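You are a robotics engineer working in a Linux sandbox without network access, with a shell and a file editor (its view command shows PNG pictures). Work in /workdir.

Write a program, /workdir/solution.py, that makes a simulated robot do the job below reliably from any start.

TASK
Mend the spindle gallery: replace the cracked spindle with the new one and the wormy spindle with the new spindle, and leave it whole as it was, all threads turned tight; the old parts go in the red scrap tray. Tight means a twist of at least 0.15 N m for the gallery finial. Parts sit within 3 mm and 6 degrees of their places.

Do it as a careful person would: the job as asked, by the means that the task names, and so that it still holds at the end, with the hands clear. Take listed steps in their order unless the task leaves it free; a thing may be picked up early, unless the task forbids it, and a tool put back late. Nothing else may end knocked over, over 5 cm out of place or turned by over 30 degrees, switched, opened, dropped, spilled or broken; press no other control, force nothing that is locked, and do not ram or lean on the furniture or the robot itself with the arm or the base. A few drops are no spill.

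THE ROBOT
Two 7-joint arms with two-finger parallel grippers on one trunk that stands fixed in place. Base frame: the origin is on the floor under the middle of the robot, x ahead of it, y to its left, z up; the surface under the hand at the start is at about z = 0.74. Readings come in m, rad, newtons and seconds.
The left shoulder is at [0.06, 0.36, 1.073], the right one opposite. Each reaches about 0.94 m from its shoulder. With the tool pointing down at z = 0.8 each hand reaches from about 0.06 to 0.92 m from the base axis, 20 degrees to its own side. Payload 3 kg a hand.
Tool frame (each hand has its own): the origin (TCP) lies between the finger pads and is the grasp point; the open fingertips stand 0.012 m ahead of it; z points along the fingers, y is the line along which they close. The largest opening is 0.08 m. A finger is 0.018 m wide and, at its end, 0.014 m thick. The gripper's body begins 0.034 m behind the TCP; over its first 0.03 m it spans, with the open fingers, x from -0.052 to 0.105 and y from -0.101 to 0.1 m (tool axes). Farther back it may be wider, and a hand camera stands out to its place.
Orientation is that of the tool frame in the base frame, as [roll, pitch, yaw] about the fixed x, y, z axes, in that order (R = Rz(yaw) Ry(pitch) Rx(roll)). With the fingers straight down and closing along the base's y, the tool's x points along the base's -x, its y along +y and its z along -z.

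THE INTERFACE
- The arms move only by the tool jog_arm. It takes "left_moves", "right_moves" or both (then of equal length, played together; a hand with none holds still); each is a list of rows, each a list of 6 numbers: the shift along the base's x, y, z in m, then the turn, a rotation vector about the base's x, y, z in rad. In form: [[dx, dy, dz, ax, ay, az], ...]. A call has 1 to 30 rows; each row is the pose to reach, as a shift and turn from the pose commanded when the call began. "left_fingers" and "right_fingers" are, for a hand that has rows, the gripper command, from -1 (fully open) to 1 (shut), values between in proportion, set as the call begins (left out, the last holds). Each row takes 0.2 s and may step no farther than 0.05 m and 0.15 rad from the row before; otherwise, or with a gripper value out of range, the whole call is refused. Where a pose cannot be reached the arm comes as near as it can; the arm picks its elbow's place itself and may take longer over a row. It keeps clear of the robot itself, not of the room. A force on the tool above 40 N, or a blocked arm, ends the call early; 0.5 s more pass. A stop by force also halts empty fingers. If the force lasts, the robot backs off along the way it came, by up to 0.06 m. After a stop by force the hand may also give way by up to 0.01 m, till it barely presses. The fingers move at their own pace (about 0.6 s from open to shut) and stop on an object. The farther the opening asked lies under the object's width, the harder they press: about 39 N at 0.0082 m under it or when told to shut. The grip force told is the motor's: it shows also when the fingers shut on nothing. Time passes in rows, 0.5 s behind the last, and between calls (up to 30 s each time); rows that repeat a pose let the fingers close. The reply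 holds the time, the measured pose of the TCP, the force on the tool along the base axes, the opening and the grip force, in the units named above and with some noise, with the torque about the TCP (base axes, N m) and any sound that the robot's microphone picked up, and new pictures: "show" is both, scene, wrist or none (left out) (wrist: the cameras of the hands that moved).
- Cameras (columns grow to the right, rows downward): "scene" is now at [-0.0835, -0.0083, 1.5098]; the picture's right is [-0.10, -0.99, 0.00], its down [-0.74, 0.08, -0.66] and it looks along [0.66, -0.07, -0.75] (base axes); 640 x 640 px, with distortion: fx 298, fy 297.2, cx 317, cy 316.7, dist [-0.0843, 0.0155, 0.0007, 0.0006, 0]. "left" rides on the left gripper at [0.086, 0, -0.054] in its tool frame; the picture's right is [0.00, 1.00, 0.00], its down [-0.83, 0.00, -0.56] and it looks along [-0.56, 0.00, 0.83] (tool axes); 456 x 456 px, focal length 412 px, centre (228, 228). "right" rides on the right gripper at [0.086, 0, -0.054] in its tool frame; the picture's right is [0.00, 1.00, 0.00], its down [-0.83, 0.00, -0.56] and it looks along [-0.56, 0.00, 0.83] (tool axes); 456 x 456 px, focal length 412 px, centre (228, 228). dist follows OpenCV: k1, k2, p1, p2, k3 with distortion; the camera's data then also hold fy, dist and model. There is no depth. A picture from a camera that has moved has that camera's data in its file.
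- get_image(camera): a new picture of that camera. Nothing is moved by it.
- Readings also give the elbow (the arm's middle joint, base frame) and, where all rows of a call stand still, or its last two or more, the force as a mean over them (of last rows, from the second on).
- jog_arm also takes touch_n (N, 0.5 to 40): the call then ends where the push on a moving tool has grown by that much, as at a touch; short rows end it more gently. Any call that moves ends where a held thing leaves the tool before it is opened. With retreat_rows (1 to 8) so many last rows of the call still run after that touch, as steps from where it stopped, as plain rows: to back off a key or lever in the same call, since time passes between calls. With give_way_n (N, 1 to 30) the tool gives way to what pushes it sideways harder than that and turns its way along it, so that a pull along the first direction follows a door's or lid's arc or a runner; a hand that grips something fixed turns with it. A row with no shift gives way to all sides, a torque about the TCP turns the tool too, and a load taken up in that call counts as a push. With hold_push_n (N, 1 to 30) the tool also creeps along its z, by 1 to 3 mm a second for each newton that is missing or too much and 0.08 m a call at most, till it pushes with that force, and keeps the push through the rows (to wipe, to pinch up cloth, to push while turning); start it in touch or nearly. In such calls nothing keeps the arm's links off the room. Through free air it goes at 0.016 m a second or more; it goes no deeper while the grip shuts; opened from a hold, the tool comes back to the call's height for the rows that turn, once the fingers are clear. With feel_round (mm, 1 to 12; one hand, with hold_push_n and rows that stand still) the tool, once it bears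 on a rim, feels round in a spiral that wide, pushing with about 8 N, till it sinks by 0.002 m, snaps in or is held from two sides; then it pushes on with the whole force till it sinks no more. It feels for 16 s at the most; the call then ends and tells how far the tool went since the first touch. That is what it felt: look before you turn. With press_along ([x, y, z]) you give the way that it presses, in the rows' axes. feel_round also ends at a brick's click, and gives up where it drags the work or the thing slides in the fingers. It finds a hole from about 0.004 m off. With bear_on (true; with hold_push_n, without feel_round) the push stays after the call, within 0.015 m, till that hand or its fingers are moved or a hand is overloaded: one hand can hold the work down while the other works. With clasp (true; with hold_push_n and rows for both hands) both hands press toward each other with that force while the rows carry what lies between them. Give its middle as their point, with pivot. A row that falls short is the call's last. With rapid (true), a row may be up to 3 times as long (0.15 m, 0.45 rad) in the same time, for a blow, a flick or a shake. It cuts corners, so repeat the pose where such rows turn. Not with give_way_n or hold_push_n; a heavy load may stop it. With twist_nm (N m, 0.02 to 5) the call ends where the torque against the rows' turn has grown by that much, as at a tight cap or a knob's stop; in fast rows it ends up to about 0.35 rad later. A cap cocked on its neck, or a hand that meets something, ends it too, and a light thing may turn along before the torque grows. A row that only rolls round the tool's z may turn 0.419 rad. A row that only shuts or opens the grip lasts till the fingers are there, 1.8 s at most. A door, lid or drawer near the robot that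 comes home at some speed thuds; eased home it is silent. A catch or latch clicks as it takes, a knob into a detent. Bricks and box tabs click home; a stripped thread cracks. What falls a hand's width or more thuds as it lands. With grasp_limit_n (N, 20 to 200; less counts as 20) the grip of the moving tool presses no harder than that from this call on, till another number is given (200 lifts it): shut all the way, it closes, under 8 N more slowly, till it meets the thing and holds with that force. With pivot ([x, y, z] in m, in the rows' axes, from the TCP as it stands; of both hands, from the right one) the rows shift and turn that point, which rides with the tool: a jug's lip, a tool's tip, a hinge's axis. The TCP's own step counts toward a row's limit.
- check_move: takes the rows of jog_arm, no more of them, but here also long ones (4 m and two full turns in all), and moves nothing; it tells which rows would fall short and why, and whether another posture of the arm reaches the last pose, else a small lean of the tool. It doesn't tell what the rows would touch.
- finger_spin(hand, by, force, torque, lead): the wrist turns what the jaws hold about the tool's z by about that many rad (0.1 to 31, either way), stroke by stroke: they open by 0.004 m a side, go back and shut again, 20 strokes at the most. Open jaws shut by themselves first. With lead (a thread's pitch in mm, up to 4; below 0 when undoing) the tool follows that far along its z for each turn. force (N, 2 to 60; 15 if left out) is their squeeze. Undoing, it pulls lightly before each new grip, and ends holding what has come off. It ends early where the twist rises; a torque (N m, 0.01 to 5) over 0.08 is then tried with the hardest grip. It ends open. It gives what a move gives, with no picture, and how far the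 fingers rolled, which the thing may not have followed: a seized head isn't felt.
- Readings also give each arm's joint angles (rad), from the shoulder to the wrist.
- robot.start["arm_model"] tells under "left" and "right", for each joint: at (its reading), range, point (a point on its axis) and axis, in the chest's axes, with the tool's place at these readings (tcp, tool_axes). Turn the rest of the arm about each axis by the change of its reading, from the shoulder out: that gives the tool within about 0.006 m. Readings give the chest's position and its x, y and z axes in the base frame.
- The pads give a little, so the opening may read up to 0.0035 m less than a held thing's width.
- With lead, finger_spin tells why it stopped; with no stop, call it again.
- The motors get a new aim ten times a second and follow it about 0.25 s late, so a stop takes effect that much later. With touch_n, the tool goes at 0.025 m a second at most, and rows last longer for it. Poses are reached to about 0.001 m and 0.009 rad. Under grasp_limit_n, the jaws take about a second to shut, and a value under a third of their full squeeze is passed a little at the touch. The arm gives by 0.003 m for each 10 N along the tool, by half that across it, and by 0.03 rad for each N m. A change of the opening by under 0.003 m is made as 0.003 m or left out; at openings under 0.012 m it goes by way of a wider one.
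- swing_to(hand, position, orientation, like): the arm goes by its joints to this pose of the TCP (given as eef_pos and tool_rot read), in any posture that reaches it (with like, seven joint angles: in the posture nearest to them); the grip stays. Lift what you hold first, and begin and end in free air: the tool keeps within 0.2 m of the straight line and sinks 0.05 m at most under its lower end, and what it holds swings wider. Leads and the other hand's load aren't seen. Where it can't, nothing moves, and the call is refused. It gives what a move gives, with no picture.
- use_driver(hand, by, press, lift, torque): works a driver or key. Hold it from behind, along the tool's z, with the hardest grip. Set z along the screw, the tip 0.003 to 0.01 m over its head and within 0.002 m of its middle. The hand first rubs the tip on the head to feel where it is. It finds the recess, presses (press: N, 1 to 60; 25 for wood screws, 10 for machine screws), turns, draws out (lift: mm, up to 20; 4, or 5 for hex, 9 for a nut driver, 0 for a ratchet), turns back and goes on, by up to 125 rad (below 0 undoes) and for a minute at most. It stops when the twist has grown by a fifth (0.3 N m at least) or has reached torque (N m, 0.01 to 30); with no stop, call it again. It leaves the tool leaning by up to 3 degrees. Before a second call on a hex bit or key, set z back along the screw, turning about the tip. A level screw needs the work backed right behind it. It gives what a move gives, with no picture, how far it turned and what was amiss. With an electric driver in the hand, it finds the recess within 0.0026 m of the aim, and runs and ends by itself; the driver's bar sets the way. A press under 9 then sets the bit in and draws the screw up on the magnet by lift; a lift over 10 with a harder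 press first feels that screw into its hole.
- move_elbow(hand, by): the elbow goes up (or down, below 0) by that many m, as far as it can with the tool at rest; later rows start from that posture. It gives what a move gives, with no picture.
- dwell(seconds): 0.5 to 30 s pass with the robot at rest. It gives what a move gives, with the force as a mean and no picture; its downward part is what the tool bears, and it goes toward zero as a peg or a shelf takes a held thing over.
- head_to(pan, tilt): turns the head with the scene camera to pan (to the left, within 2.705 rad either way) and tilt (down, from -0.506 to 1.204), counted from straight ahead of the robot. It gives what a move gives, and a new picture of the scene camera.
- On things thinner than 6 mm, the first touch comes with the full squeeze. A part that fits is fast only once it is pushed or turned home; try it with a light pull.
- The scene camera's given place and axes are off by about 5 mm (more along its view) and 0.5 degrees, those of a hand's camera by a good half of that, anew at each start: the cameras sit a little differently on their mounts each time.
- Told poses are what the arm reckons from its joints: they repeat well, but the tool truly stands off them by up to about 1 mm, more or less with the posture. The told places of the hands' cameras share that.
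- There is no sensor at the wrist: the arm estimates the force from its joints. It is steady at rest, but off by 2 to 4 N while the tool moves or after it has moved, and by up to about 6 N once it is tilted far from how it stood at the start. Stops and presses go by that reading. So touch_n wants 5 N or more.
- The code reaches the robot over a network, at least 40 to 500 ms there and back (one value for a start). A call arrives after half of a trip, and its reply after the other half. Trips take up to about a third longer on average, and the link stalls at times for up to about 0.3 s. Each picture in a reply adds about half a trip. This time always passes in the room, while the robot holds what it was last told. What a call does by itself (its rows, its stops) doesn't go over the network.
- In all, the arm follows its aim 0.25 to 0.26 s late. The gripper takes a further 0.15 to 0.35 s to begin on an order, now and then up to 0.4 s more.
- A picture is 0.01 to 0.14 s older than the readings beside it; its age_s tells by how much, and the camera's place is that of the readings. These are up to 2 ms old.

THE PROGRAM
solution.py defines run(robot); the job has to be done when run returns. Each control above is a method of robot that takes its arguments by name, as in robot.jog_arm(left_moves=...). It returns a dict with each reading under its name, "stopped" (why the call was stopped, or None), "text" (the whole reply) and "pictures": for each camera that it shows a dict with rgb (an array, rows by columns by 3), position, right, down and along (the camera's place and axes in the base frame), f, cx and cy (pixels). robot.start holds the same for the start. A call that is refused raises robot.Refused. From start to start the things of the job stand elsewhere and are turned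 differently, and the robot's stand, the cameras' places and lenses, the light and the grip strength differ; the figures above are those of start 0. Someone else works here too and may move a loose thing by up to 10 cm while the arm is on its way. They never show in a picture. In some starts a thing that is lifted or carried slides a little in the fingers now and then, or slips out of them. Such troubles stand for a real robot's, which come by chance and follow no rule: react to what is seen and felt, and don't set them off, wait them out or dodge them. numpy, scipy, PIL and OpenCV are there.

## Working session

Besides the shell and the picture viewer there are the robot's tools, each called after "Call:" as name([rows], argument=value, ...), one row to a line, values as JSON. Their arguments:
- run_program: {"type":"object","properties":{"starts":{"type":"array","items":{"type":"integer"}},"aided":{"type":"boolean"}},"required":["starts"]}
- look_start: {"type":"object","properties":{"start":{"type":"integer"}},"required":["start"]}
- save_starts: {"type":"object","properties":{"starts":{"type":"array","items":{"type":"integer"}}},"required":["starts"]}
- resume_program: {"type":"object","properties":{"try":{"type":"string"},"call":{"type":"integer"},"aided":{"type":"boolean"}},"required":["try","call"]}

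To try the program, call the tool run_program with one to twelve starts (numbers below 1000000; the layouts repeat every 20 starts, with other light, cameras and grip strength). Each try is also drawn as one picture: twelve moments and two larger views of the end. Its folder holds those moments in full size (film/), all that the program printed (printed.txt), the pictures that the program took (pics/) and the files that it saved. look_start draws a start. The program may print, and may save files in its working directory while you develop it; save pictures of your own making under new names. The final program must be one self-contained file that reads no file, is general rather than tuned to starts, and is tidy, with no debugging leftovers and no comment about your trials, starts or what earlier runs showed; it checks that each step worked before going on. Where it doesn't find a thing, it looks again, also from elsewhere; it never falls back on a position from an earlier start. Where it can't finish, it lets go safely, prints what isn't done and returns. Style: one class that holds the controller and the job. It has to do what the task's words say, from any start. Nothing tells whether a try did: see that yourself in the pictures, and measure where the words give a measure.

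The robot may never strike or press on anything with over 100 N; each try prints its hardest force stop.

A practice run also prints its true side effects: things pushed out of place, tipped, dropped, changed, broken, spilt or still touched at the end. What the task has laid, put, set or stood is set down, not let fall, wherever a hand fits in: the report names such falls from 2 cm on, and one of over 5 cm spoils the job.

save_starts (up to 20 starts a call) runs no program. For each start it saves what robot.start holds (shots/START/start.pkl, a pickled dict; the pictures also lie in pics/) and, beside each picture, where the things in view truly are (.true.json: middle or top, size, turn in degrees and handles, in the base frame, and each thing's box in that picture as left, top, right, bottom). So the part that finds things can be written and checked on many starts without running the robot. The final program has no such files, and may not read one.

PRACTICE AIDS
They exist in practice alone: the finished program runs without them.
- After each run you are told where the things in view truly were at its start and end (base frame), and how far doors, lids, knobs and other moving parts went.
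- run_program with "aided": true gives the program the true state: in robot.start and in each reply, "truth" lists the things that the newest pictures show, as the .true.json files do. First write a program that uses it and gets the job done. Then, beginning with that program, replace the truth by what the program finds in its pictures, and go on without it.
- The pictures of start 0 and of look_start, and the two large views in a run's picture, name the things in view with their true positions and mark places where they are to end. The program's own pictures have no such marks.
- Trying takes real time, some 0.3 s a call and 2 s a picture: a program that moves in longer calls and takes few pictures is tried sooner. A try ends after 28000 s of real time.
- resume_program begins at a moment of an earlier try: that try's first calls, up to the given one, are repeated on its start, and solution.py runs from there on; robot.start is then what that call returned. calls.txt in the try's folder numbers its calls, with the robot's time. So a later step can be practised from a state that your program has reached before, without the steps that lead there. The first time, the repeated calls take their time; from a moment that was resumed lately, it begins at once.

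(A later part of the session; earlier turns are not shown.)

```bash
cd /workdir; python3 -c "
import json
for i in range(20):
    t=json.load(open(f'shots/{i}/pics/000_scene.true.json'))
    print('---',i)
    for o in (t if isinstance(t,list) else t['things']):
        print('  ',{k:v for k,v in o.items() if k not in ('box',)})
"
```

```text
--- 0
   {'name': 'spindle', 'centre': [0.515, 0.185, 0.808], 'size': [0.021, 0.021, 0.109], 'yaw': -90.0, 'tilt': 0, 'foot_top_z': [0.753, 0.862]}
   {'name': 'spindle', 'centre': [0.67, 0.047, 0.818], 'size': [0.021, 0.021, 0.109], 'yaw': -90.0, 'tilt': 0, 'foot_top_z': [0.763, 0.872]}
   {'name': 'spindle', 'centre': [0.515, 0.125, 0.808], 'size': [0.021, 0.021, 0.109], 'yaw': -90.0, 'tilt': 0, 'foot_top_z': [0.753, 0.862]}
   {'name': 'spindle', 'centre': [0.67, -0.107, 0.818], 'size': [0.021, 0.021, 0.109], 'yaw': -90.0, 'tilt': 0, 'foot_top_z': [0.763, 0.872]}
   {'name': 'top rail', 'centre': [0.67, -0.005, 0.869], 'size': [0.34, 0.034, 0.014], 'yaw': -90.0, 'tilt': 0, 'foot_top_z': [0.862, 0.876]}
   {'name': 'gallery finial', 'centre': [0.67, -0.005, 0.891], 'size': [0.026, 0.026, 0.03], 'yaw': -90.0, 'tilt': 0, 'foot_top_z': [0.876, 0.906]}
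   {'name': 'cracked spindle', 'centre': [0.67, 0.097, 0.818], 'size': [0.021, 0.021, 0.109], 'yaw': -90.0, 'tilt': 0, 'foot_top_z': [0.763, 0.872]}
   {'name': 'wormy spindle', 'centre': [0.67, -0.057, 0.818], 'size': [0.021, 0.021, 0.109], 'yaw': -90.0, 'tilt': 0, 'foot_top_z': [0.763, 0.872]}
   {'name': 'scrap tray', 'top': [0.497, -0.109, 0.744], 'size': [0.184, 0.129], 'yaw': -90.0}
   {'name': 'spindle gallery leaflet', 'centre': [0.837, -0.047, 0.873], 'size': [0.42, 0.193, 0.265], 'yaw': -93.0, 'tilt': 0, 'foot_top_z': [0.74, 1.005]}
   {'name': 'gallery base', 'centre': [0.67, -0.005, 0.817], 'size': [0.34, 0.044, 0.13], 'yaw': -90.0, 'tilt': 0, 'foot_top_z': [0.752, 0.882]}
   {'name': 'red scrap tray', 'centre': [0.497, -0.109, 0.757], 'size': [0.19, 0.135, 0.035], 'yaw': -90.0, 'tilt': 0, 'foot_top_z': [0.74, 0.775]}
   {'name': 'red tape gun', 'centre': [0.614, 0.434, 0.769], 'size': [0.307, 0.125, 0.058], 'yaw': 10.0, 'tilt': 0, 'foot_top_z': [0.74, 0.798], 'handles': [[0.525, 0.401, 0.769]]}
--- 1
   {'name': 'spindle', 'centre': [0.515, 0.135, 0.808], 'size': [0.021, 0.021, 0.109], 'yaw': -90.0, 'tilt': 0, 'foot_top_z': [0.753, 0.862]}
   {'name': 'spindle', 'centre': [0.67, -0.003, 0.818], 'size': [0.021, 0.021, 0.109], 'yaw': -90.0, 'tilt': 0, 'foot_top_z': [0.763, 0.872]}
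   {'name': 'spindle', 'centre': [0.515, 0.075, 0.808], 'size': [0.021, 0.021, 0.109], 'yaw': -90.0, 'tilt': 0, 'foot_top_z': [0.753, 0.862]}
   {'name': 'spindle', 'centre': [0.67, -0.157, 0.818], 'size': [0.021, 0.021, 0.109], 'yaw': -90.0, 'tilt': 0, 'foot_top_z': [0.763, 0.872]}
   {'name': 'top rail', 'centre': [0.67, -0.055, 0.869], 'size': [0.34, 0.034, 0.014], 'yaw': -90.0, 'tilt': 0, 'foot_top_z': [0.862, 0.876]}
   {'name': 'gallery finial', 'centre': [0.67, -0.055, 0.891], 'size': [0.026, 0.026, 0.03], 'yaw': -90.0, 'tilt': 0, 'foot_top_z': [0.876, 0.906]}
   {'name': 'cracked spindle', 'centre': [0.67, 0.047, 0.818], 'size': [0.021, 0.021, 0.109], 'yaw': -90.0, 'tilt': 0, 'foot_top_z': [0.763, 0.872]}
   {'name': 'wormy spindle', 'centre': [0.67, -0.107, 0.818], 'size': [0.021, 0.021, 0.109], 'yaw': -90.0, 'tilt': 0, 'foot_top_z': [0.763, 0.872]}
   {'name': 'scrap tray', 'top': [0.512, -0.159, 0.744], 'size': [0.184, 0.129], 'yaw': -85.0}
   {'name': 'red scrap tray', 'centre': [0.512, -0.159, 0.757], 'size': [0.19, 0.135, 0.035], 'yaw': -85.0, 'tilt': 0, 'foot_top_z': [0.74, 0.775]}
   {'name': 'gallery base', 'centre': [0.67, -0.055, 0.817], 'size': [0.34, 0.044, 0.13], 'yaw': -90.0, 'tilt': 0, 'foot_top_z': [0.752, 0.882]}
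   {'name': 'red tape gun', 'centre': [0.614, 0.384, 0.769], 'size': [0.307, 0.125, 0.058], 'yaw': 10.0, 'tilt': 0, 'foot_top_z': [0.74, 0.798], 'handles': [[0.525, 0.351, 0.769]]}
--- 2
   {'name': 'spindle', 'centre': [0.565, 0.085, 0.808], 'size': [0.021, 0.021, 0.109], 'yaw': -90.0, 'tilt': 0, 'foot_top_z': [0.753, 0.862]}
   {'name': 'spindle', 'centre': [0.72, -0.053, 0.818], 'size': [0.021, 0.021, 0.109], 'yaw': -90.0, 'tilt': 0, 'foot_top_z': [0.763, 0.872]}
   {'name': 'spindle', 'centre': [0.565, 0.025, 0.808], 'size': [0.021, 0.021, 0.109], 'yaw': -90.0, 'tilt': 0, 'foot_top_z': [0.753, 0.862]}
   {'name': 'spindle', 'centre': [0.72, -0.207, 0.818], 'size': [0.021, 0.021, 0.109], 'yaw': -90.0, 'tilt': 0, 'foot_top_z': [0.763, 0.872]}
   {'name': 'top rail', 'centre': [0.72, -0.105, 0.869], 'size': [0.34, 0.034, 0.014], 'yaw': -90.0, 'tilt': 0, 'foot_top_z': [0.862, 0.876]}
   {'name': 'gallery finial', 'centre': [0.72, -0.105, 0.891], 'size': [0.026, 0.026, 0.03], 'yaw': -90.0, 'tilt': 0, 'foot_top_z': [0.876, 0.906]}
   {'name': 'cracked spindle', 'centre': [0.72, -0.003, 0.818], 'size': [0.021, 0.021, 0.109], 'yaw': -90.0, 'tilt': 0, 'foot_top_z': [0.763, 0.872]}
   {'name': 'wormy spindle', 'centre': [0.72, -0.157, 0.818], 'size': [0.021, 0.021, 0.109], 'yaw': -90.0, 'tilt': 0, 'foot_top_z': [0.763, 0.872]}
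   {'name': 'scrap tray', 'top': [0.557, -0.152, 0.744], 'size': [0.184, 0.129], 'yaw': 167.0}
   {'name': 'red scrap tray', 'centre': [0.557, -0.152, 0.757], 'size': [0.19, 0.135, 0.035], 'yaw': 167.0, 'tilt': 0, 'foot_top_z': [0.74, 0.775]}
   {'name': 'gallery base', 'centre': [0.72, -0.105, 0.817], 'size': [0.34, 0.044, 0.13], 'yaw': -90.0, 'tilt': 0, 'foot_top_z': [0.752, 0.882]}
   {'name': 'red tape gun', 'centre': [0.664, 0.334, 0.769], 'size': [0.307, 0.125, 0.058], 'yaw': 10.0, 'tilt': 0, 'foot_top_z': [0.74, 0.798], 'handles': [[0.575, 0.301, 0.769]]}
--- 3
   {'name': 'spindle', 'centre': [0.515, 0.135, 0.808], 'size': [0.021, 0.021, 0.109], 'yaw': -90.0, 'tilt': 0, 'foot_top_z': [0.753, 0.862]}
   {'name': 'spindle', 'centre': [0.67, -0.003, 0.818], 'size': [0.021, 0.021, 0.109], 'yaw': -90.0, 'tilt': 0, 'foot_top_z': [0.763, 0.872]}
   {'name': 'spindle', 'centre': [0.515, 0.075, 0.808], 'size': [0.021, 0.021, 0.109], 'yaw': -90.0, 'tilt': 0, 'foot_top_z': [0.753, 0.862]}
   {'name': 'spindle', 'centre': [0.67, -0.157, 0.818], 'size': [0.021, 0.021, 0.109], 'yaw': -90.0, 'tilt': 0, 'foot_top_z': [0.763, 0.872]}
   {'name': 'top rail', 'centre': [0.67, -0.055, 0.869], 'size': [0.34, 0.034, 0.014], 'yaw': -90.0, 'tilt': 0, 'foot_top_z': [0.862, 0.876]}
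   {'name': 'gallery finial', 'centre': [0.67, -0.055, 0.891], 'size': [0.026, 0.026, 0.03], 'yaw': -90.0, 'tilt': 0, 'foot_top_z': [0.876, 0.906]}
   {'name': 'cracked spindle', 'centre': [0.67, 0.047, 0.818], 'size': [0.021, 0.021, 0.109], 'yaw': -90.0, 'tilt': 0, 'foot_top_z': [0.763, 0.872]}
   {'name': 'wormy spindle', 'centre': [0.67, -0.107, 0.818], 'size': [0.021, 0.021, 0.109], 'yaw': -90.0, 'tilt': 0, 'foot_top_z': [0.763, 0.872]}
   {'name': 'scrap tray', 'top': [0.494, -0.081, 0.744], 'size': [0.184, 0.129], 'yaw': -78.0}
   {'name': 'gallery base', 'centre': [0.67, -0.055, 0.817], 'size': [0.34, 0.044, 0.13], 'yaw': -90.0, 'tilt': 0, 'foot_top_z': [0.752, 0.882]}
   {'name': 'red tape gun', 'centre': [0.614, 0.384, 0.769], 'size': [0.307, 0.125, 0.058], 'yaw': 10.0, 'tilt': 0, 'foot_top_z': [0.74, 0.798], 'handles': [[0.525, 0.351, 0.769]]}
   {'name': 'red scrap tray', 'centre': [0.494, -0.081, 0.757], 'size': [0.19, 0.135, 0.035], 'yaw': -78.0, 'tilt': 0, 'foot_top_z': [0.74, 0.775]}
   {'name': 'spindle gallery leaflet', 'centre': [0.863, -0.002, 0.873], 'size': [0.42, 0.193, 0.265], 'yaw': -97.0, 'tilt': 0, 'foot_top_z': [0.74, 1.005]}
--- 4
   {'name': 'spindle', 'centre': [0.465, 0.235, 0.808], 'size': [0.021, 0.021, 0.109], 'yaw': -90.0, 'tilt': 0, 'foot_top_z': [0.753, 0.862]}
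   {'name': 'spindle', 'centre': [0.62, 0.097, 0.818], 'size': [0.021, 0.021, 0.109], 'yaw': -90.0, 'tilt': 0, 'foot_top_z': [0.763, 0.872]}
   {'name': 'spindle', 'centre': [0.465, 0.175, 0.808], 'size': [0.021, 0.021, 0.109], 'yaw': -90.0, 'tilt': 0, 'foot_top_z': [0.753, 0.862]}
   {'name': 'spindle', 'centre': [0.62, -0.057, 0.818], 'size': [0.021, 0.021, 0.109], 'yaw': -90.0, 'tilt': 0, 'foot_top_z': [0.763, 0.872]}
   {'name': 'top rail', 'centre': [0.62, 0.045, 0.869], 'size': [0.34, 0.034, 0.014], 'yaw': -90.0, 'tilt': 0, 'foot_top_z': [0.862, 0.876]}
   {'name': 'gallery finial', 'centre': [0.62, 0.045, 0.891], 'size': [0.026, 0.026, 0.03], 'yaw': -90.0, 'tilt': 0, 'foot_top_z': [0.876, 0.906]}
   {'name': 'cracked spindle', 'centre': [0.62, 0.147, 0.818], 'size': [0.021, 0.021, 0.109], 'yaw': -90.0, 'tilt': 0, 'foot_top_z': [0.763, 0.872]}
   {'name': 'wormy spindle', 'centre': [0.62, -0.007, 0.818], 'size': [0.021, 0.021, 0.109], 'yaw': -90.0, 'tilt': 0, 'foot_top_z': [0.763, 0.872]}
   {'name': 'scrap tray', 'top': [0.47, -0.081, 0.744], 'size': [0.184, 0.129], 'yaw': -86.0}
   {'name': 'gallery base', 'centre': [0.62, 0.045, 0.817], 'size': [0.34, 0.044, 0.13], 'yaw': -90.0, 'tilt': 0, 'foot_top_z': [0.752, 0.882]}
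   {'name': 'red scrap tray', 'centre': [0.47, -0.081, 0.757], 'size': [0.19, 0.135, 0.035], 'yaw': -86.0, 'tilt': 0, 'foot_top_z': [0.74, 0.775]}
   {'name': 'red tape gun', 'centre': [0.564, 0.484, 0.769], 'size': [0.307, 0.125, 0.058], 'yaw': 10.0, 'tilt': 0, 'foot_top_z': [0.74, 0.798], 'handles': [[0.475, 0.451, 0.769]]}
   {'name': 'spindle gallery leaflet', 'centre': [0.886, 0.025, 0.873], 'size': [0.42, 0.193, 0.265], 'yaw': -79.0, 'tilt': 0, 'foot_top_z': [0.74, 1.005]}
--- 5
   {'name': 'spindle', 'centre': [0.615, 0.135, 0.808], 'size': [0.021, 0.021, 0.109], 'yaw': -90.0, 'tilt': 0, 'foot_top_z': [0.753, 0.862]}
   {'name': 'spindle', 'centre': [0.77, -0.003, 0.818], 'size': [0.021, 0.021, 0.109], 'yaw': -90.0, 'tilt': 0, 'foot_top_z': [0.763, 0.872]}
   {'name': 'spindle', 'centre': [0.615, 0.075, 0.808], 'size': [0.021, 0.021, 0.109], 'yaw': -90.0, 'tilt': 0, 'foot_top_z': [0.753, 0.862]}
   {'name': 'spindle', 'centre': [0.77, -0.157, 0.818], 'size': [0.021, 0.021, 0.109], 'yaw': -90.0, 'tilt': 0, 'foot_top_z': [0.763, 0.872]}
   {'name': 'top rail', 'centre': [0.77, -0.055, 0.869], 'size': [0.34, 0.034, 0.014], 'yaw': -90.0, 'tilt': 0, 'foot_top_z': [0.862, 0.876]}
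   {'name': 'gallery finial', 'centre': [0.77, -0.055, 0.891], 'size': [0.026, 0.026, 0.03], 'yaw': -90.0, 'tilt': 0, 'foot_top_z': [0.876, 0.906]}
   {'name': 'cracked spindle', 'centre': [0.77, 0.047, 0.818], 'size': [0.021, 0.021, 0.109], 'yaw': -90.0, 'tilt': 0, 'foot_top_z': [0.763, 0.872]}
   {'name': 'wormy spindle', 'centre': [0.77, -0.107, 0.818], 'size': [0.021, 0.021, 0.109], 'yaw': -90.0, 'tilt': 0, 'foot_top_z': [0.763, 0.872]}
   {'name': 'scrap tray', 'top': [0.629, -0.161, 0.744], 'size': [0.184, 0.129], 'yaw': 94.0}
   {'name': 'red scrap tray', 'centre': [0.629, -0.161, 0.757], 'size': [0.19, 0.135, 0.035], 'yaw': 94.0, 'tilt': 0, 'foot_top_z': [0.74, 0.775]}
   {'name': 'gallery base', 'centre': [0.77, -0.055, 0.817], 'size': [0.34, 0.044, 0.13], 'yaw': -90.0, 'tilt': 0, 'foot_top_z': [0.752, 0.882]}
--- 6
   {'name': 'spindle', 'centre': [0.515, 0.185, 0.808], 'size': [0.021, 0.021, 0.109], 'yaw': -90.0, 'tilt': 0, 'foot_top_z': [0.753, 0.862]}
   {'name': 'spindle', 'centre': [0.67, 0.047, 0.818], 'size': [0.021, 0.021, 0.109], 'yaw': -90.0, 'tilt': 0, 'foot_top_z': [0.763, 0.872]}
   {'name': 'spindle', 'centre': [0.515, 0.125, 0.808], 'size': [0.021, 0.021, 0.109], 'yaw': -90.0, 'tilt': 0, 'foot_top_z': [0.753, 0.862]}
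   {'name': 'spindle', 'centre': [0.67, -0.107, 0.818], 'size': [0.021, 0.021, 0.109], 'yaw': -90.0, 'tilt': 0, 'foot_top_z': [0.763, 0.872]}
   {'name': 'top rail', 'centre': [0.67, -0.005, 0.869], 'size': [0.34, 0.034, 0.014], 'yaw': -90.0, 'tilt': 0, 'foot_top_z': [0.862, 0.876]}
   {'name': 'gallery finial', 'centre': [0.67, -0.005, 0.891], 'size': [0.026, 0.026, 0.03], 'yaw': -90.0, 'tilt': 0, 'foot_top_z': [0.876, 0.906]}
   {'name': 'cracked spindle', 'centre': [0.67, 0.097, 0.818], 'size': [0.021, 0.021, 0.109], 'yaw': -90.0, 'tilt': 0, 'foot_top_z': [0.763, 0.872]}
   {'name': 'wormy spindle', 'centre': [0.67, -0.057, 0.818], 'size': [0.021, 0.021, 0.109], 'yaw': -90.0, 'tilt': 0, 'foot_top_z': [0.763, 0.872]}
   {'name': 'scrap tray', 'top': [0.512, -0.167, 0.744], 'size': [0.184, 0.129], 'yaw': -85.0}
   {'name': 'red scrap tray', 'centre': [0.512, -0.167, 0.757], 'size': [0.19, 0.135, 0.035], 'yaw': -85.0, 'tilt': 0, 'foot_top_z': [0.74, 0.775]}
   {'name': 'gallery base', 'centre': [0.67, -0.005, 0.817], 'size': [0.34, 0.044, 0.13], 'yaw': -90.0, 'tilt': 0, 'foot_top_z': [0.752, 0.882]}
   {'name': 'spindle gallery leaflet', 'centre': [0.85, 0.028, 0.873], 'size': [0.42, 0.193, 0.265], 'yaw': -89.0, 'tilt': 0, 'foot_top_z': [0.74, 1.005]}
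   {'name': 'red tape gun', 'centre': [0.614, 0.434, 0.769], 'size': [0.307, 0.125, 0.058], 'yaw': 10.0, 'tilt': 0, 'foot_top_z': [0.74, 0.798], 'handles': [[0.525, 0.401, 0.769]]}
--- 7
   {'name': 'spindle', 'centre': [0.515, 0.135, 0.808], 'size': [0.021, 0.021, 0.109], 'yaw': -90.0, 'tilt': 0, 'foot_top_z': [0.753, 0.862]}
   {'name': 'spindle', 'centre': [0.67, -0.003, 0.818], 'size': [0.021, 0.021, 0.109], 'yaw': -90.0, 'tilt': 0, 'foot_top_z': [0.763, 0.872]}
   {'name': 'spindle', 'centre': [0.515, 0.075, 0.808], 'size': [0.021, 0.021, 0.109], 'yaw': -90.0, 'tilt': 0, 'foot_top_z': [0.753, 0.862]}
   {'name': 'spindle', 'centre': [0.67, -0.157, 0.818], 'size': [0.021, 0.021, 0.109], 'yaw': -90.0, 'tilt': 0, 'foot_top_z': [0.763, 0.872]}
   {'name': 'top rail', 'centre': [0.67, -0.055, 0.869], 'size': [0.34, 0.034, 0.014], 'yaw': -90.0, 'tilt': 0, 'foot_top_z': [0.862, 0.876]}
   {'name': 'gallery finial', 'centre': [0.67, -0.055, 0.891], 'size': [0.026, 0.026, 0.03], 'yaw': -90.0, 'tilt': 0, 'foot_top_z': [0.876, 0.906]}
   {'name': 'cracked spindle', 'centre': [0.67, 0.047, 0.818], 'size': [0.021, 0.021, 0.109], 'yaw': -90.0, 'tilt': 0, 'foot_top_z': [0.763, 0.872]}
   {'name': 'wormy spindle', 'centre': [0.67, -0.107, 0.818], 'size': [0.021, 0.021, 0.109], 'yaw': -90.0, 'tilt': 0, 'foot_top_z': [0.763, 0.872]}
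   {'name': 'scrap tray', 'top': [0.506, -0.134, 0.744], 'size': [0.184, 0.129], 'yaw': -103.0}
   {'name': 'red scrap tray', 'centre': [0.506, -0.134, 0.757], 'size': [0.19, 0.135, 0.035], 'yaw': -103.0, 'tilt': 0, 'foot_top_z': [0.74, 0.775]}
   {'name': 'gallery base', 'centre': [0.67, -0.055, 0.817], 'size': [0.34, 0.044, 0.13], 'yaw': -90.0, 'tilt': 0, 'foot_top_z': [0.752, 0.882]}
   {'name': 'red tape gun', 'centre': [0.614, 0.384, 0.769], 'size': [0.307, 0.125, 0.058], 'yaw': 10.0, 'tilt': 0, 'foot_top_z': [0.74, 0.798], 'handles': [[0.525, 0.351, 0.769]]}
   {'name': 'spindle gallery leaflet', 'centre': [0.911, -0.045, 0.873], 'size': [0.42, 0.193, 0.265], 'yaw': -71.0, 'tilt': 0, 'foot_top_z': [0.74, 1.005]}
--- 8
   {'name': 'spindle', 'centre': [0.465, 0.135, 0.808], 'size': [0.021, 0.021, 0.109], 'yaw': -90.0, 'tilt': 0, 'foot_top_z': [0.753, 0.862]}
   {'name': 'spindle', 'centre': [0.62, -0.003, 0.818], 'size': [0.021, 0.021, 0.109], 'yaw': -90.0, 'tilt': 0, 'foot_top_z': [0.763, 0.872]}
   {'name': 'spindle', 'centre': [0.465, 0.075, 0.808], 'size': [0.021, 0.021, 0.109], 'yaw': -90.0, 'tilt': 0, 'foot_top_z': [0.753, 0.862]}
   {'name': 'spindle', 'centre': [0.62, -0.157, 0.818], 'size': [0.021, 0.021, 0.109], 'yaw': -90.0, 'tilt': 0, 'foot_top_z': [0.763, 0.872]}
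< truncated lines 114-159 >
...lt': 0, 'foot_top_z': [0.74, 0.798], 'handles': [[0.525, 0.351, 0.769]]}
   {'name': 'gallery base', 'centre': [0.67, -0.055, 0.817], 'size': [0.34, 0.044, 0.13], 'yaw': -90.0, 'tilt': 0, 'foot_top_z': [0.752, 0.882]}
   {'name': 'spindle gallery leaflet', 'centre': [0.903, 0.021, 0.873], 'size': [0.42, 0.193, 0.265], 'yaw': -102.0, 'tilt': 0, 'foot_top_z': [0.74, 1.005]}
--- 12
   {'name': 'spindle', 'centre': [0.515, 0.085, 0.808], 'size': [0.021, 0.021, 0.109], 'yaw': -90.0, 'tilt': 0, 'foot_top_z': [0.753, 0.862]}
   {'name': 'spindle', 'centre': [0.67, -0.053, 0.818], 'size': [0.021, 0.021, 0.109], 'yaw': -90.0, 'tilt': 0, 'foot_top_z': [0.763, 0.872]}
   {'name': 'spindle', 'centre': [0.515, 0.025, 0.808], 'size': [0.021, 0.021, 0.109], 'yaw': -90.0, 'tilt': 0, 'foot_top_z': [0.753, 0.862]}
   {'name': 'spindle', 'centre': [0.67, -0.207, 0.818], 'size': [0.021, 0.021, 0.109], 'yaw': -90.0, 'tilt': 0, 'foot_top_z': [0.763, 0.872]}
   {'name': 'top rail', 'centre': [0.67, -0.105, 0.869], 'size': [0.34, 0.034, 0.014], 'yaw': -90.0, 'tilt': 0, 'foot_top_z': [0.862, 0.876]}
   {'name': 'gallery finial', 'centre': [0.67, -0.105, 0.891], 'size': [0.026, 0.026, 0.03], 'yaw': -90.0, 'tilt': 0, 'foot_top_z': [0.876, 0.906]}
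   {'name': 'cracked spindle', 'centre': [0.67, -0.003, 0.818], 'size': [0.021, 0.021, 0.109], 'yaw': -90.0, 'tilt': 0, 'foot_top_z': [0.763, 0.872]}
   {'name': 'wormy spindle', 'centre': [0.67, -0.157, 0.818], 'size': [0.021, 0.021, 0.109], 'yaw': -90.0, 'tilt': 0, 'foot_top_z': [0.763, 0.872]}
   {'name': 'scrap tray', 'top': [0.504, -0.268, 0.744], 'size': [0.184, 0.129], 'yaw': -74.0}
   {'name': 'red tape gun', 'centre': [0.614, 0.334, 0.769], 'size': [0.307, 0.125, 0.058], 'yaw': 10.0, 'tilt': 0, 'foot_top_z': [0.74, 0.798], 'handles': [[0.525, 0.301, 0.769]]}
   {'name': 'red scrap tray', 'centre': [0.504, -0.268, 0.757], 'size': [0.19, 0.135, 0.035], 'yaw': -74.0, 'tilt': 0, 'foot_top_z': [0.74, 0.775]}
   {'name': 'gallery base', 'centre': [0.67, -0.105, 0.817], 'size': [0.34, 0.044, 0.13], 'yaw': -90.0, 'tilt': 0, 'foot_top_z': [0.752, 0.882]}
   {'name': 'spindle gallery leaflet', 'centre': [0.859, -0.079, 0.873], 'size': [0.42, 0.193, 0.265], 'yaw': -91.0, 'tilt': 0, 'foot_top_z': [0.74, 1.005]}
--- 13
   {'name': 'spindle', 'centre': [0.465, 0.185, 0.808], 'size': [0.021, 0.021, 0.109], 'yaw': -90.0, 'tilt': 0, 'foot_top_z': [0.753, 0.862]}
   {'name': 'spindle', 'centre': [0.62, 0.047, 0.818], 'size': [0.021, 0.021, 0.109], 'yaw': -90.0, 'tilt': 0, 'foot_top_z': [0.763, 0.872]}
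   {'name': 'spindle', 'centre': [0.465, 0.125, 0.808], 'size': [0.021, 0.021, 0.109], 'yaw': -90.0, 'tilt': 0, 'foot_top_z': [0.753, 0.862]}
   {'name': 'spindle', 'centre': [0.62, -0.107, 0.818], 'size': [0.021, 0.021, 0.109], 'yaw': -90.0, 'tilt': 0, 'foot_top_z': [0.763, 0.872]}
   {'name': 'top rail', 'centre': [0.62, -0.005, 0.869], 'size': [0.34, 0.034, 0.014], 'yaw': -90.0, 'tilt': 0, 'foot_top_z': [0.862, 0.876]}
   {'name': 'gallery finial', 'centre': [0.62, -0.005, 0.891], 'size': [0.026, 0.026, 0.03], 'yaw': -90.0, 'tilt': 0, 'foot_top_z': [0.876, 0.906]}
   {'name': 'cracked spindle', 'centre': [0.62, 0.097, 0.818], 'size': [0.021, 0.021, 0.109], 'yaw': -90.0, 'tilt': 0, 'foot_top_z': [0.763, 0.872]}
   {'name': 'wormy spindle', 'centre': [0.62, -0.057, 0.818], 'size': [0.021, 0.021, 0.109], 'yaw': -90.0, 'tilt': 0, 'foot_top_z': [0.763, 0.872]}
   {'name': 'scrap tray', 'top': [0.467, -0.104, 0.744], 'size': [0.184, 0.129], 'yaw': -95.0}
   {'name': 'red scrap tray', 'centre': [0.467, -0.104, 0.757], 'size': [0.19, 0.135, 0.035], 'yaw': -95.0, 'tilt': 0, 'foot_top_z': [0.74, 0.775]}
   {'name': 'gallery base', 'centre': [0.62, -0.005, 0.817], 'size': [0.34, 0.044, 0.13], 'yaw': -90.0, 'tilt': 0, 'foot_top_z': [0.752, 0.882]}
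   {'name': 'red tape gun', 'centre': [0.564, 0.434, 0.769], 'size': [0.307, 0.125, 0.058], 'yaw': 10.0, 'tilt': 0, 'foot_top_z': [0.74, 0.798], 'handles': [[0.475, 0.401, 0.769]]}
--- 14
   {'name': 'spindle', 'centre': [0.515, 0.235, 0.808], 'size': [0.021, 0.021, 0.109], 'yaw': -90.0, 'tilt': 0, 'foot_top_z': [0.753, 0.862]}
   {'name': 'spindle', 'centre': [0.67, 0.097, 0.818], 'size': [0.021, 0.021, 0.109], 'yaw': -90.0, 'tilt': 0, 'foot_top_z': [0.763, 0.872]}
   {'name': 'spindle', 'centre': [0.515, 0.175, 0.808], 'size': [0.021, 0.021, 0.109], 'yaw': -90.0, 'tilt': 0, 'foot_top_z': [0.753, 0.862]}
   {'name': 'spindle', 'centre': [0.67, -0.057, 0.818], 'size': [0.021, 0.021, 0.109], 'yaw': -90.0, 'tilt': 0, 'foot_top_z': [0.763, 0.872]}
   {'name': 'top rail', 'centre': [0.67, 0.045, 0.869], 'size': [0.34, 0.034, 0.014], 'yaw': -90.0, 'tilt': 0, 'foot_top_z': [0.862, 0.876]}
   {'name': 'gallery finial', 'centre': [0.67, 0.045, 0.891], 'size': [0.026, 0.026, 0.03], 'yaw': -90.0, 'tilt': 0, 'foot_top_z': [0.876, 0.906]}
   {'name': 'cracked spindle', 'centre': [0.67, 0.147, 0.818], 'size': [0.021, 0.021, 0.109], 'yaw': -90.0, 'tilt': 0, 'foot_top_z': [0.763, 0.872]}
   {'name': 'wormy spindle', 'centre': [0.67, -0.007, 0.818], 'size': [0.021, 0.021, 0.109], 'yaw': -90.0, 'tilt': 0, 'foot_top_z': [0.763, 0.872]}
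   {'name': 'scrap tray', 'top': [0.497, -0.13, 0.744], 'size': [0.184, 0.129], 'yaw': -86.0}
   {'name': 'red scrap tray', 'centre': [0.497, -0.13, 0.757], 'size': [0.19, 0.135, 0.035], 'yaw': -86.0, 'tilt': 0, 'foot_top_z': [0.74, 0.775]}
   {'name': 'gallery base', 'centre': [0.67, 0.045, 0.817], 'size': [0.34, 0.044, 0.13], 'yaw': -90.0, 'tilt': 0, 'foot_top_z': [0.752, 0.882]}
   {'name': 'red tape gun', 'centre': [0.614, 0.484, 0.769], 'size': [0.307, 0.125, 0.058], 'yaw': 10.0, 'tilt': 0, 'foot_top_z': [0.74, 0.798], 'handles': [[0.525, 0.451, 0.769]]}
--- 15
   {'name': 'spindle', 'centre': [0.565, 0.135, 0.808], 'size': [0.021, 0.021, 0.109], 'yaw': -90.0, 'tilt': 0, 'foot_top_z': [0.753, 0.862]}
   {'name': 'spindle', 'centre': [0.72, -0.003, 0.818], 'size': [0.021, 0.021, 0.109], 'yaw': -90.0, 'tilt': 0, 'foot_top_z': [0.763, 0.872]}
   {'name': 'spindle', 'centre': [0.565, 0.075, 0.808], 'size': [0.021, 0.021, 0.109], 'yaw': -90.0, 'tilt': 0, 'foot_top_z': [0.753, 0.862]}
   {'name': 'spindle', 'centre': [0.72, -0.157, 0.818], 'size': [0.021, 0.021, 0.109], 'yaw': -90.0, 'tilt': 0, 'foot_top_z': [0.763, 0.872]}
   {'name': 'top rail', 'centre': [0.72, -0.055, 0.869], 'size': [0.34, 0.034, 0.014], 'yaw': -90.0, 'tilt': 0, 'foot_top_z': [0.862, 0.876]}
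   {'name': 'gallery finial', 'centre': [0.72, -0.055, 0.891], 'size': [0.026, 0.026, 0.03], 'yaw': -90.0, 'tilt': 0, 'foot_top_z': [0.876, 0.906]}
   {'name': 'cracked spindle', 'centre': [0.72, 0.047, 0.818], 'size': [0.021, 0.021, 0.109], 'yaw': -90.0, 'tilt': 0, 'foot_top_z': [0.763, 0.872]}
   {'name': 'wormy spindle', 'centre': [0.72, -0.107, 0.818], 'size': [0.021, 0.021, 0.109], 'yaw': -90.0, 'tilt': 0, 'foot_top_z': [0.763, 0.872]}
   {'name': 'scrap tray', 'top': [0.559, -0.237, 0.744], 'size': [0.184, 0.129], 'yaw': -90.0}
   {'name': 'red scrap tray', 'centre': [0.559, -0.237, 0.757], 'size': [0.19, 0.135, 0.035], 'yaw': -90.0, 'tilt': 0, 'foot_top_z': [0.74, 0.775]}
   {'name': 'gallery base', 'centre': [0.72, -0.055, 0.817], 'size': [0.34, 0.044, 0.13], 'yaw': -90.0, 'tilt': 0, 'foot_top_z': [0.752, 0.882]}
   {'name': 'red tape gun', 'centre': [0.664, 0.384, 0.769], 'size': [0.307, 0.125, 0.058], 'yaw': 10.0, 'tilt': 0, 'foot_top_z': [0.74, 0.798], 'handles': [[0.575, 0.351, 0.769]]}
--- 16
   {'name': 'spindle', 'centre': [0.515, 0.135, 0.808], 'size': [0.021, 0.021, 0.109], 'yaw': -90.0, 'tilt': 0, 'foot_top_z': [0.753, 0.862]}
   {'name': 'spindle', 'centre': [0.67, -0.003, 0.818], 'size': [0.021, 0.021, 0.109], 'yaw': -90.0, 'tilt': 0, 'foot_top_z': [0.763, 0.872]}
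   {'name': 'spindle', 'centre': [0.515, 0.075, 0.808], 'size': [0.021, 0.021, 0.109], 'yaw': -90.0, 'tilt': 0, 'foot_top_z': [0.753, 0.862]}
   {'name': 'spindle', 'centre': [0.67, -0.157, 0.818], 'size': [0.021, 0.021, 0.109], 'yaw': -90.0, 'tilt': 0, 'foot_top_z': [0.763, 0.872]}
   {'name': 'top rail', 'centre': [0.67, -0.055, 0.869], 'size': [0.34, 0.034, 0.014], 'yaw': -90.0, 'tilt': 0, 'foot_top_z': [0.862, 0.876]}
   {'name': 'gallery finial', 'centre': [0.67, -0.055, 0.891], 'size': [0.026, 0.026, 0.03], 'yaw': -90.0, 'tilt': 0, 'foot_top_z': [0.876, 0.906]}
   {'name': 'cracked spindle', 'centre': [0.67, 0.047, 0.818], 'size': [0.021, 0.021, 0.109], 'yaw': -90.0, 'tilt': 0, 'foot_top_z': [0.763, 0.872]}
   {'name': 'wormy spindle', 'centre': [0.67, -0.107, 0.818], 'size': [0.021, 0.021, 0.109], 'yaw': -90.0, 'tilt': 0, 'foot_top_z': [0.763, 0.872]}
   {'name': 'scrap tray', 'top': [0.51, -0.176, 0.744], 'size': [0.184, 0.129], 'yaw': -90.0}
   {'name': 'red tape gun', 'centre': [0.614, 0.384, 0.769], 'size': [0.307, 0.125, 0.058], 'yaw': 10.0, 'tilt': 0, 'foot_top_z': [0.74, 0.798], 'handles': [[0.525, 0.351, 0.769]]}
   {'name': 'red scrap tray', 'centre': [0.51, -0.176, 0.757], 'size': [0.19, 0.135, 0.035], 'yaw': -90.0, 'tilt': 0, 'foot_top_z': [0.74, 0.775]}
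   {'name': 'gallery base', 'centre': [0.67, -0.055, 0.817], 'size': [0.34, 0.044, 0.13], 'yaw': -90.0, 'tilt': 0, 'foot_top_z': [0.752, 0.882]}
   {'name': 'spindle gallery leaflet', 'centre': [0.951, -0.001, 0.873], 'size': [0.42, 0.193, 0.265], 'yaw': -85.0, 'tilt': 0, 'foot_top_z': [0.74, 1.005]}
--- 17
   {'name': 'spindle', 'centre': [0.515, 0.235, 0.808], 'size': [0.021, 0.021, 0.109], 'yaw': -90.0, 'tilt': 0, 'foot_top_z': [0.753, 0.862]}
   {'name': 'spindle', 'centre': [0.67, 0.097, 0.818], 'size': [0.021, 0.021, 0.109], 'yaw': -90.0, 'tilt': 0, 'foot_top_z': [0.763, 0.872]}
   {'name': 'spindle', 'centre': [0.515, 0.175, 0.808], 'size': [0.021, 0.021, 0.109], 'yaw': -90.0, 'tilt': 0, 'foot_top_z': [0.753, 0.862]}
   {'name': 'spindle', 'centre': [0.67, -0.057, 0.818], 'size': [0.021, 0.021, 0.109], 'yaw': -90.0, 'tilt': 0, 'foot_top_z': [0.763, 0.872]}
   {'name': 'top rail', 'centre': [0.67, 0.045, 0.869], 'size': [0.34, 0.034, 0.014], 'yaw': -90.0, 'tilt': 0, 'foot_top_z': [0.862, 0.876]}
   {'name': 'gallery finial', 'centre': [0.67, 0.045, 0.891], 'size': [0.026, 0.026, 0.03], 'yaw': -90.0, 'tilt': 0, 'foot_top_z': [0.876, 0.906]}
   {'name': 'cracked spindle', 'centre': [0.67, 0.147, 0.818], 'size': [0.021, 0.021, 0.109], 'yaw': -90.0, 'tilt': 0, 'foot_top_z': [0.763, 0.872]}
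   {'name': 'wormy spindle', 'centre': [0.67, -0.007, 0.818], 'size': [0.021, 0.021, 0.109], 'yaw': -90.0, 'tilt': 0, 'foot_top_z': [0.763, 0.872]}
   {'name': 'scrap tray', 'top': [0.503, -0.034, 0.744], 'size': [0.184, 0.129], 'yaw': -84.0}
   {'name': 'red tape gun', 'centre': [0.614, 0.484, 0.769], 'size': [0.307, 0.125, 0.058], 'yaw': 10.0, 'tilt': 0, 'foot_top_z': [0.74, 0.798], 'handles': [[0.525, 0.451, 0.769]]}
   {'name': 'gallery base', 'centre': [0.67, 0.045, 0.817], 'size': [0.34, 0.044, 0.13], 'yaw': -90.0, 'tilt': 0, 'foot_top_z': [0.752, 0.882]}
   {'name': 'spindle gallery leaflet', 'centre': [0.929, -0.006, 0.873], 'size': [0.42, 0.193, 0.265], 'yaw': -89.0, 'tilt': 0, 'foot_top_z': [0.74, 1.005]}
   {'name': 'red scrap tray', 'centre': [0.503, -0.034, 0.757], 'size': [0.19, 0.135, 0.035], 'yaw': -84.0, 'tilt': 0, 'foot_top_z': [0.74, 0.775]}
--- 18
   {'name': 'spindle', 'centre': [0.515, 0.135, 0.808], 'size': [0.021, 0.021, 0.109], 'yaw': -90.0, 'tilt': 0, 'foot_top_z': [0.753, 0.862]}
   {'name': 'spindle', 'centre': [0.67, -0.003, 0.818], 'size': [0.021, 0.021, 0.109], 'yaw': -90.0, 'tilt': 0, 'foot_top_z': [0.763, 0.872]}
   {'name': 'spindle', 'centre': [0.515, 0.075, 0.808], 'size': [0.021, 0.021, 0.109], 'yaw': -90.0, 'tilt': 0, 'foot_top_z': [0.753, 0.862]}
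   {'name': 'spindle', 'centre': [0.67, -0.157, 0.818], 'size': [0.021, 0.021, 0.109], 'yaw': -90.0, 'tilt': 0, 'foot_top_z': [0.763, 0.872]}
   {'name': 'top rail', 'centre': [0.67, -0.055, 0.869], 'size': [0.34, 0.034, 0.014], 'yaw': -90.0, 'tilt': 0, 'foot_top_z': [0.862, 0.876]}
   {'name': 'gallery finial', 'centre': [0.67, -0.055, 0.891], 'size': [0.026, 0.026, 0.03], 'yaw': -90.0, 'tilt': 0, 'foot_top_z': [0.876, 0.906]}
   {'name': 'cracked spindle', 'centre': [0.67, 0.047, 0.818], 'size': [0.021, 0.021, 0.109], 'yaw': -90.0, 'tilt': 0, 'foot_top_z': [0.763, 0.872]}
   {'name': 'wormy spindle', 'centre': [0.67, -0.107, 0.818], 'size': [0.021, 0.021, 0.109], 'yaw': -90.0, 'tilt': 0, 'foot_top_z': [0.763, 0.872]}
   {'name': 'scrap tray', 'top': [0.501, -0.204, 0.744], 'size': [0.184, 0.129], 'yaw': -83.0}
   {'name': 'red scrap tray', 'centre': [0.501, -0.204, 0.757], 'size': [0.19, 0.135, 0.035], 'yaw': -83.0, 'tilt': 0, 'foot_top_z': [0.74, 0.775]}
   {'name': 'red tape gun', 'centre': [0.614, 0.384, 0.769], 'size': [0.307, 0.125, 0.058], 'yaw': 10.0, 'tilt': 0, 'foot_top_z': [0.74, 0.798], 'handles': [[0.525, 0.351, 0.769]]}
   {'name': 'spindle gallery leaflet', 'centre': [0.888, 0.045, 0.873], 'size': [0.42, 0.193, 0.265], 'yaw': -76.0, 'tilt': 0, 'foot_top_z': [0.74, 1.005]}
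   {'name': 'gallery base', 'centre': [0.67, -0.055, 0.817], 'size': [0.34, 0.044, 0.13], 'yaw': -90.0, 'tilt': 0, 'foot_top_z': [0.752, 0.882]}
--- 19
   {'name': 'spindle', 'centre': [0.465, 0.185, 0.808], 'size': [0.021, 0.021, 0.109], 'yaw': -90.0, 'tilt': 0, 'foot_top_z': [0.753, 0.862]}
   {'name': 'spindle', 'centre': [0.62, 0.047, 0.818], 'size': [0.021, 0.021, 0.109], 'yaw': -90.0, 'tilt': 0, 'foot_top_z': [0.763, 0.872]}
   {'name': 'spindle', 'centre': [0.465, 0.125, 0.808], 'size': [0.021, 0.021, 0.109], 'yaw': -90.0, 'tilt': 0, 'foot_top_z': [0.753, 0.862]}
   {'name': 'spindle', 'centre': [0.62, -0.107, 0.818], 'size': [0.021, 0.021, 0.109], 'yaw': -90.0, 'tilt': 0, 'foot_top_z': [0.763, 0.872]}
   {'name': 'top rail', 'centre': [0.62, -0.005, 0.869], 'size': [0.34, 0.034, 0.014], 'yaw': -90.0, 'tilt': 0, 'foot_top_z': [0.862, 0.876]}
   {'name': 'gallery finial', 'centre': [0.62, -0.005, 0.891], 'size': [0.026, 0.026, 0.03], 'yaw': -90.0, 'tilt': 0, 'foot_top_z': [0.876, 0.906]}
   {'name': 'cracked spindle', 'centre': [0.62, 0.097, 0.818], 'size': [0.021, 0.021, 0.109], 'yaw': -90.0, 'tilt': 0, 'foot_top_z': [0.763, 0.872]}
   {'name': 'wormy spindle', 'centre': [0.62, -0.057, 0.818], 'size': [0.021, 0.021, 0.109], 'yaw': -90.0, 'tilt': 0, 'foot_top_z': [0.763, 0.872]}
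   {'name': 'scrap tray', 'top': [0.464, -0.131, 0.744], 'size': [0.184, 0.129], 'yaw': -77.0}
   {'name': 'red scrap tray', 'centre': [0.464, -0.131, 0.757], 'size': [0.19, 0.135, 0.035], 'yaw': -77.0, 'tilt': 0, 'foot_top_z': [0.74, 0.775]}
   {'name': 'red tape gun', 'centre': [0.564, 0.434, 0.769], 'size': [0.307, 0.125, 0.058], 'yaw': 10.0, 'tilt': 0, 'foot_top_z': [0.74, 0.798], 'handles': [[0.475, 0.401, 0.769]]}
   {'name': 'gallery base', 'centre': [0.62, -0.005, 0.817], 'size': [0.34, 0.044, 0.13], 'yaw': -90.0, 'tilt': 0, 'foot_top_z': [0.752, 0.882]}
   {'name': 'spindle gallery leaflet', 'centre': [0.819, 0.09, 0.873], 'size': [0.42, 0.193, 0.265], 'yaw': -82.0, 'tilt': 0, 'foot_top_z': [0.74, 1.005]}
```

```bash
cd /workdir; python3 -c "
import json,pickle
for i in range(20):
    t=json.load(open(f'shots/{i}/pics/000_scene.true.json'))['things']
    s=pickle.load(open(f'shots/{i}/start.pkl','rb'))
    d={o['name']:o for o in t}
    g=d['gallery base']['centre']; tr=d['red scrap tray']; lf=d.get('spindle gallery leaflet')
    print(i,'G',g[:2],d['gallery base']['yaw'],'cr',round(d['cracked spindle']['centre'][1]-g[1],3),'wo',round(d['wormy spindle']['centre'][1]-g[1],3),'tray',[round(tr['centre'][k]-g[k],3) for k in (0,1)],tr['yaw'],'leaf',lf and ([round(lf['centre'][k]-g[k],3) for k in (0,1)],lf['yaw']), [n for n in d if n not in ('spindle','top rail','gallery finial','cracked spindle','wormy spindle','scrap tray','red scrap tray','gallery base','spindle gallery leaflet','red tape gun')], s['left_eef_pos'], s['right_eef_pos'], s['head pan, tilt'])
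"
python3 -c "
import cv2,numpy as np
ims=[cv2.imread(f'/workdir/shots/{i}/pics/000_scene.png')[160:420,100:480] for i in range(20)]
rows=[np.hstack(ims[r*4:r*4+4]) for r in range(5)]
cv2.imwrite('/workdir/pics/all_scene.png',np.vstack(rows))
im=cv2.imread('/workdir/shots/0/pics/000_scene.png')[180:400,120:400]
cv2.imwrite('/workdir/pics/s0.png',cv2.resize(im,None,fx=4,fy=4,interpolation=cv2.INTER_CUBIC))
"
```

```text
0 G [0.67, -0.005] -90.0 cr 0.102 wo -0.052 tray [-0.173, -0.104] -90.0 leaf ([0.167, -0.042], -93.0) [] [0.6381, 0.2431, 1.1025] [0.6591, -0.2148, 1.0621] [-0.103, 0.843]
1 G [0.67, -0.055] -90.0 cr 0.102 wo -0.052 tray [-0.158, -0.104] -85.0 leaf None [] [0.5344, 0.2171, 1.1373] [0.505, -0.2231, 1.0655] [0.017, 0.958]
2 G [0.72, -0.105] -90.0 cr 0.102 wo -0.052 tray [-0.163, -0.047] 167.0 leaf None [] [0.5217, 0.1337, 1.0653] [0.4653, -0.2415, 1.0435] [-0.016, 0.621]
3 G [0.67, -0.055] -90.0 cr 0.102 wo -0.052 tray [-0.176, -0.026] -78.0 leaf ([0.193, 0.053], -97.0) [] [0.5692, 0.2478, 1.0567] [0.6035, -0.2429, 1.0362] [-0.113, 0.867]
4 G [0.62, 0.045] -90.0 cr 0.102 wo -0.052 tray [-0.15, -0.126] -86.0 leaf ([0.266, -0.02], -79.0) [] [0.5811, 0.286, 1.1036] [0.5993, -0.1117, 1.0955] [-0.056, 0.958]
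5 G [0.77, -0.055] -90.0 cr 0.102 wo -0.052 tray [-0.141, -0.106] 94.0 leaf None [] [0.4866, 0.2277, 1.1049] [0.5477, -0.2061, 1.0664] [-0.117, 0.873]
6 G [0.67, -0.005] -90.0 cr 0.102 wo -0.052 tray [-0.158, -0.162] -85.0 leaf ([0.18, 0.033], -89.0) [] [0.465, 0.2258, 1.1054] [0.596, -0.1574, 1.0956] [0.176, 0.84]
7 G [0.67, -0.055] -90.0 cr 0.102 wo -0.052 tray [-0.164, -0.079] -103.0 leaf ([0.241, 0.01], -71.0) [] [0.571, 0.2126, 1.1209] [0.6227, -0.2869, 1.0574] [-0.037, 0.787]
8 G [0.62, -0.055] -90.0 cr 0.102 wo -0.052 tray [-0.169, -0.123] -84.0 leaf None [] [0.5146, 0.2517, 1.1242] [0.4942, -0.2131, 1.1312] [-0.007, 0.826]
9 G [0.72, -0.055] -90.0 cr 0.102 wo -0.052 tray [-0.141, -0.169] -79.0 leaf None [] [0.5694, 0.2731, 1.073] [0.5331, -0.2896, 1.0933] [-0.195, 0.874]
10 G [0.62, -0.005] -90.0 cr 0.102 wo -0.052 tray [-0.164, -0.149] -75.0 leaf None [] [0.5198, 0.3167, 1.0881] [0.5551, -0.1769, 1.1321] [-0.159, 0.833]
11 G [0.67, -0.055] -90.0 cr 0.102 wo -0.052 tray [-0.167, -0.129] -83.0 leaf ([0.233, 0.076], -102.0) [] [0.5995, 0.1935, 1.0646] [0.5593, -0.2987, 1.0297] [-0.021, 0.848]
12 G [0.67, -0.105] -90.0 cr 0.102 wo -0.052 tray [-0.166, -0.163] -74.0 leaf ([0.189, 0.026], -91.0) [] [0.6623, 0.2023, 1.0721] [0.6151, -0.2953, 1.1018] [-0.14, 0.827]
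13 G [0.62, -0.005] -90.0 cr 0.102 wo -0.052 tray [-0.153, -0.099] -95.0 leaf None [] [0.5072, 0.2099, 1.1305] [0.5386, -0.2028, 1.0821] [0.157, 0.922]
14 G [0.67, 0.045] -90.0 cr 0.102 wo -0.052 tray [-0.173, -0.175] -86.0 leaf None [] [0.4578, 0.286, 1.0972] [0.5661, -0.2118, 1.0938] [0.223, 0.97]
15 G [0.72, -0.055] -90.0 cr 0.102 wo -0.052 tray [-0.161, -0.182] -90.0 leaf None [] [0.5663, 0.1964, 1.1309] [0.6041, -0.2692, 1.088] [-0.101, 0.906]
16 G [0.67, -0.055] -90.0 cr 0.102 wo -0.052 tray [-0.16, -0.121] -90.0 leaf ([0.281, 0.054], -85.0) [] [0.6566, 0.2353, 1.042] [0.4693, -0.272, 1.0556] [-0.089, 0.693]
17 G [0.67, 0.045] -90.0 cr 0.102 wo -0.052 tray [-0.167, -0.079] -84.0 leaf ([0.259, -0.051], -89.0) [] [0.572, 0.3705, 1.0882] [0.6663, -0.1274, 1.1107] [0.176, 0.955]
18 G [0.67, -0.055] -90.0 cr 0.102 wo -0.052 tray [-0.169, -0.149] -83.0 leaf ([0.218, 0.1], -76.0) [] [0.6411, 0.1823, 1.0625] [0.5853, -0.2478, 1.0962] [0.016, 0.798]
19 G [0.62, -0.005] -90.0 cr 0.102 wo -0.052 tray [-0.156, -0.126] -77.0 leaf ([0.199, 0.095], -82.0) [] [0.5147, 0.2298, 1.0738] [0.5352, -0.238, 1.0661] [-0.108, 0.714]
```

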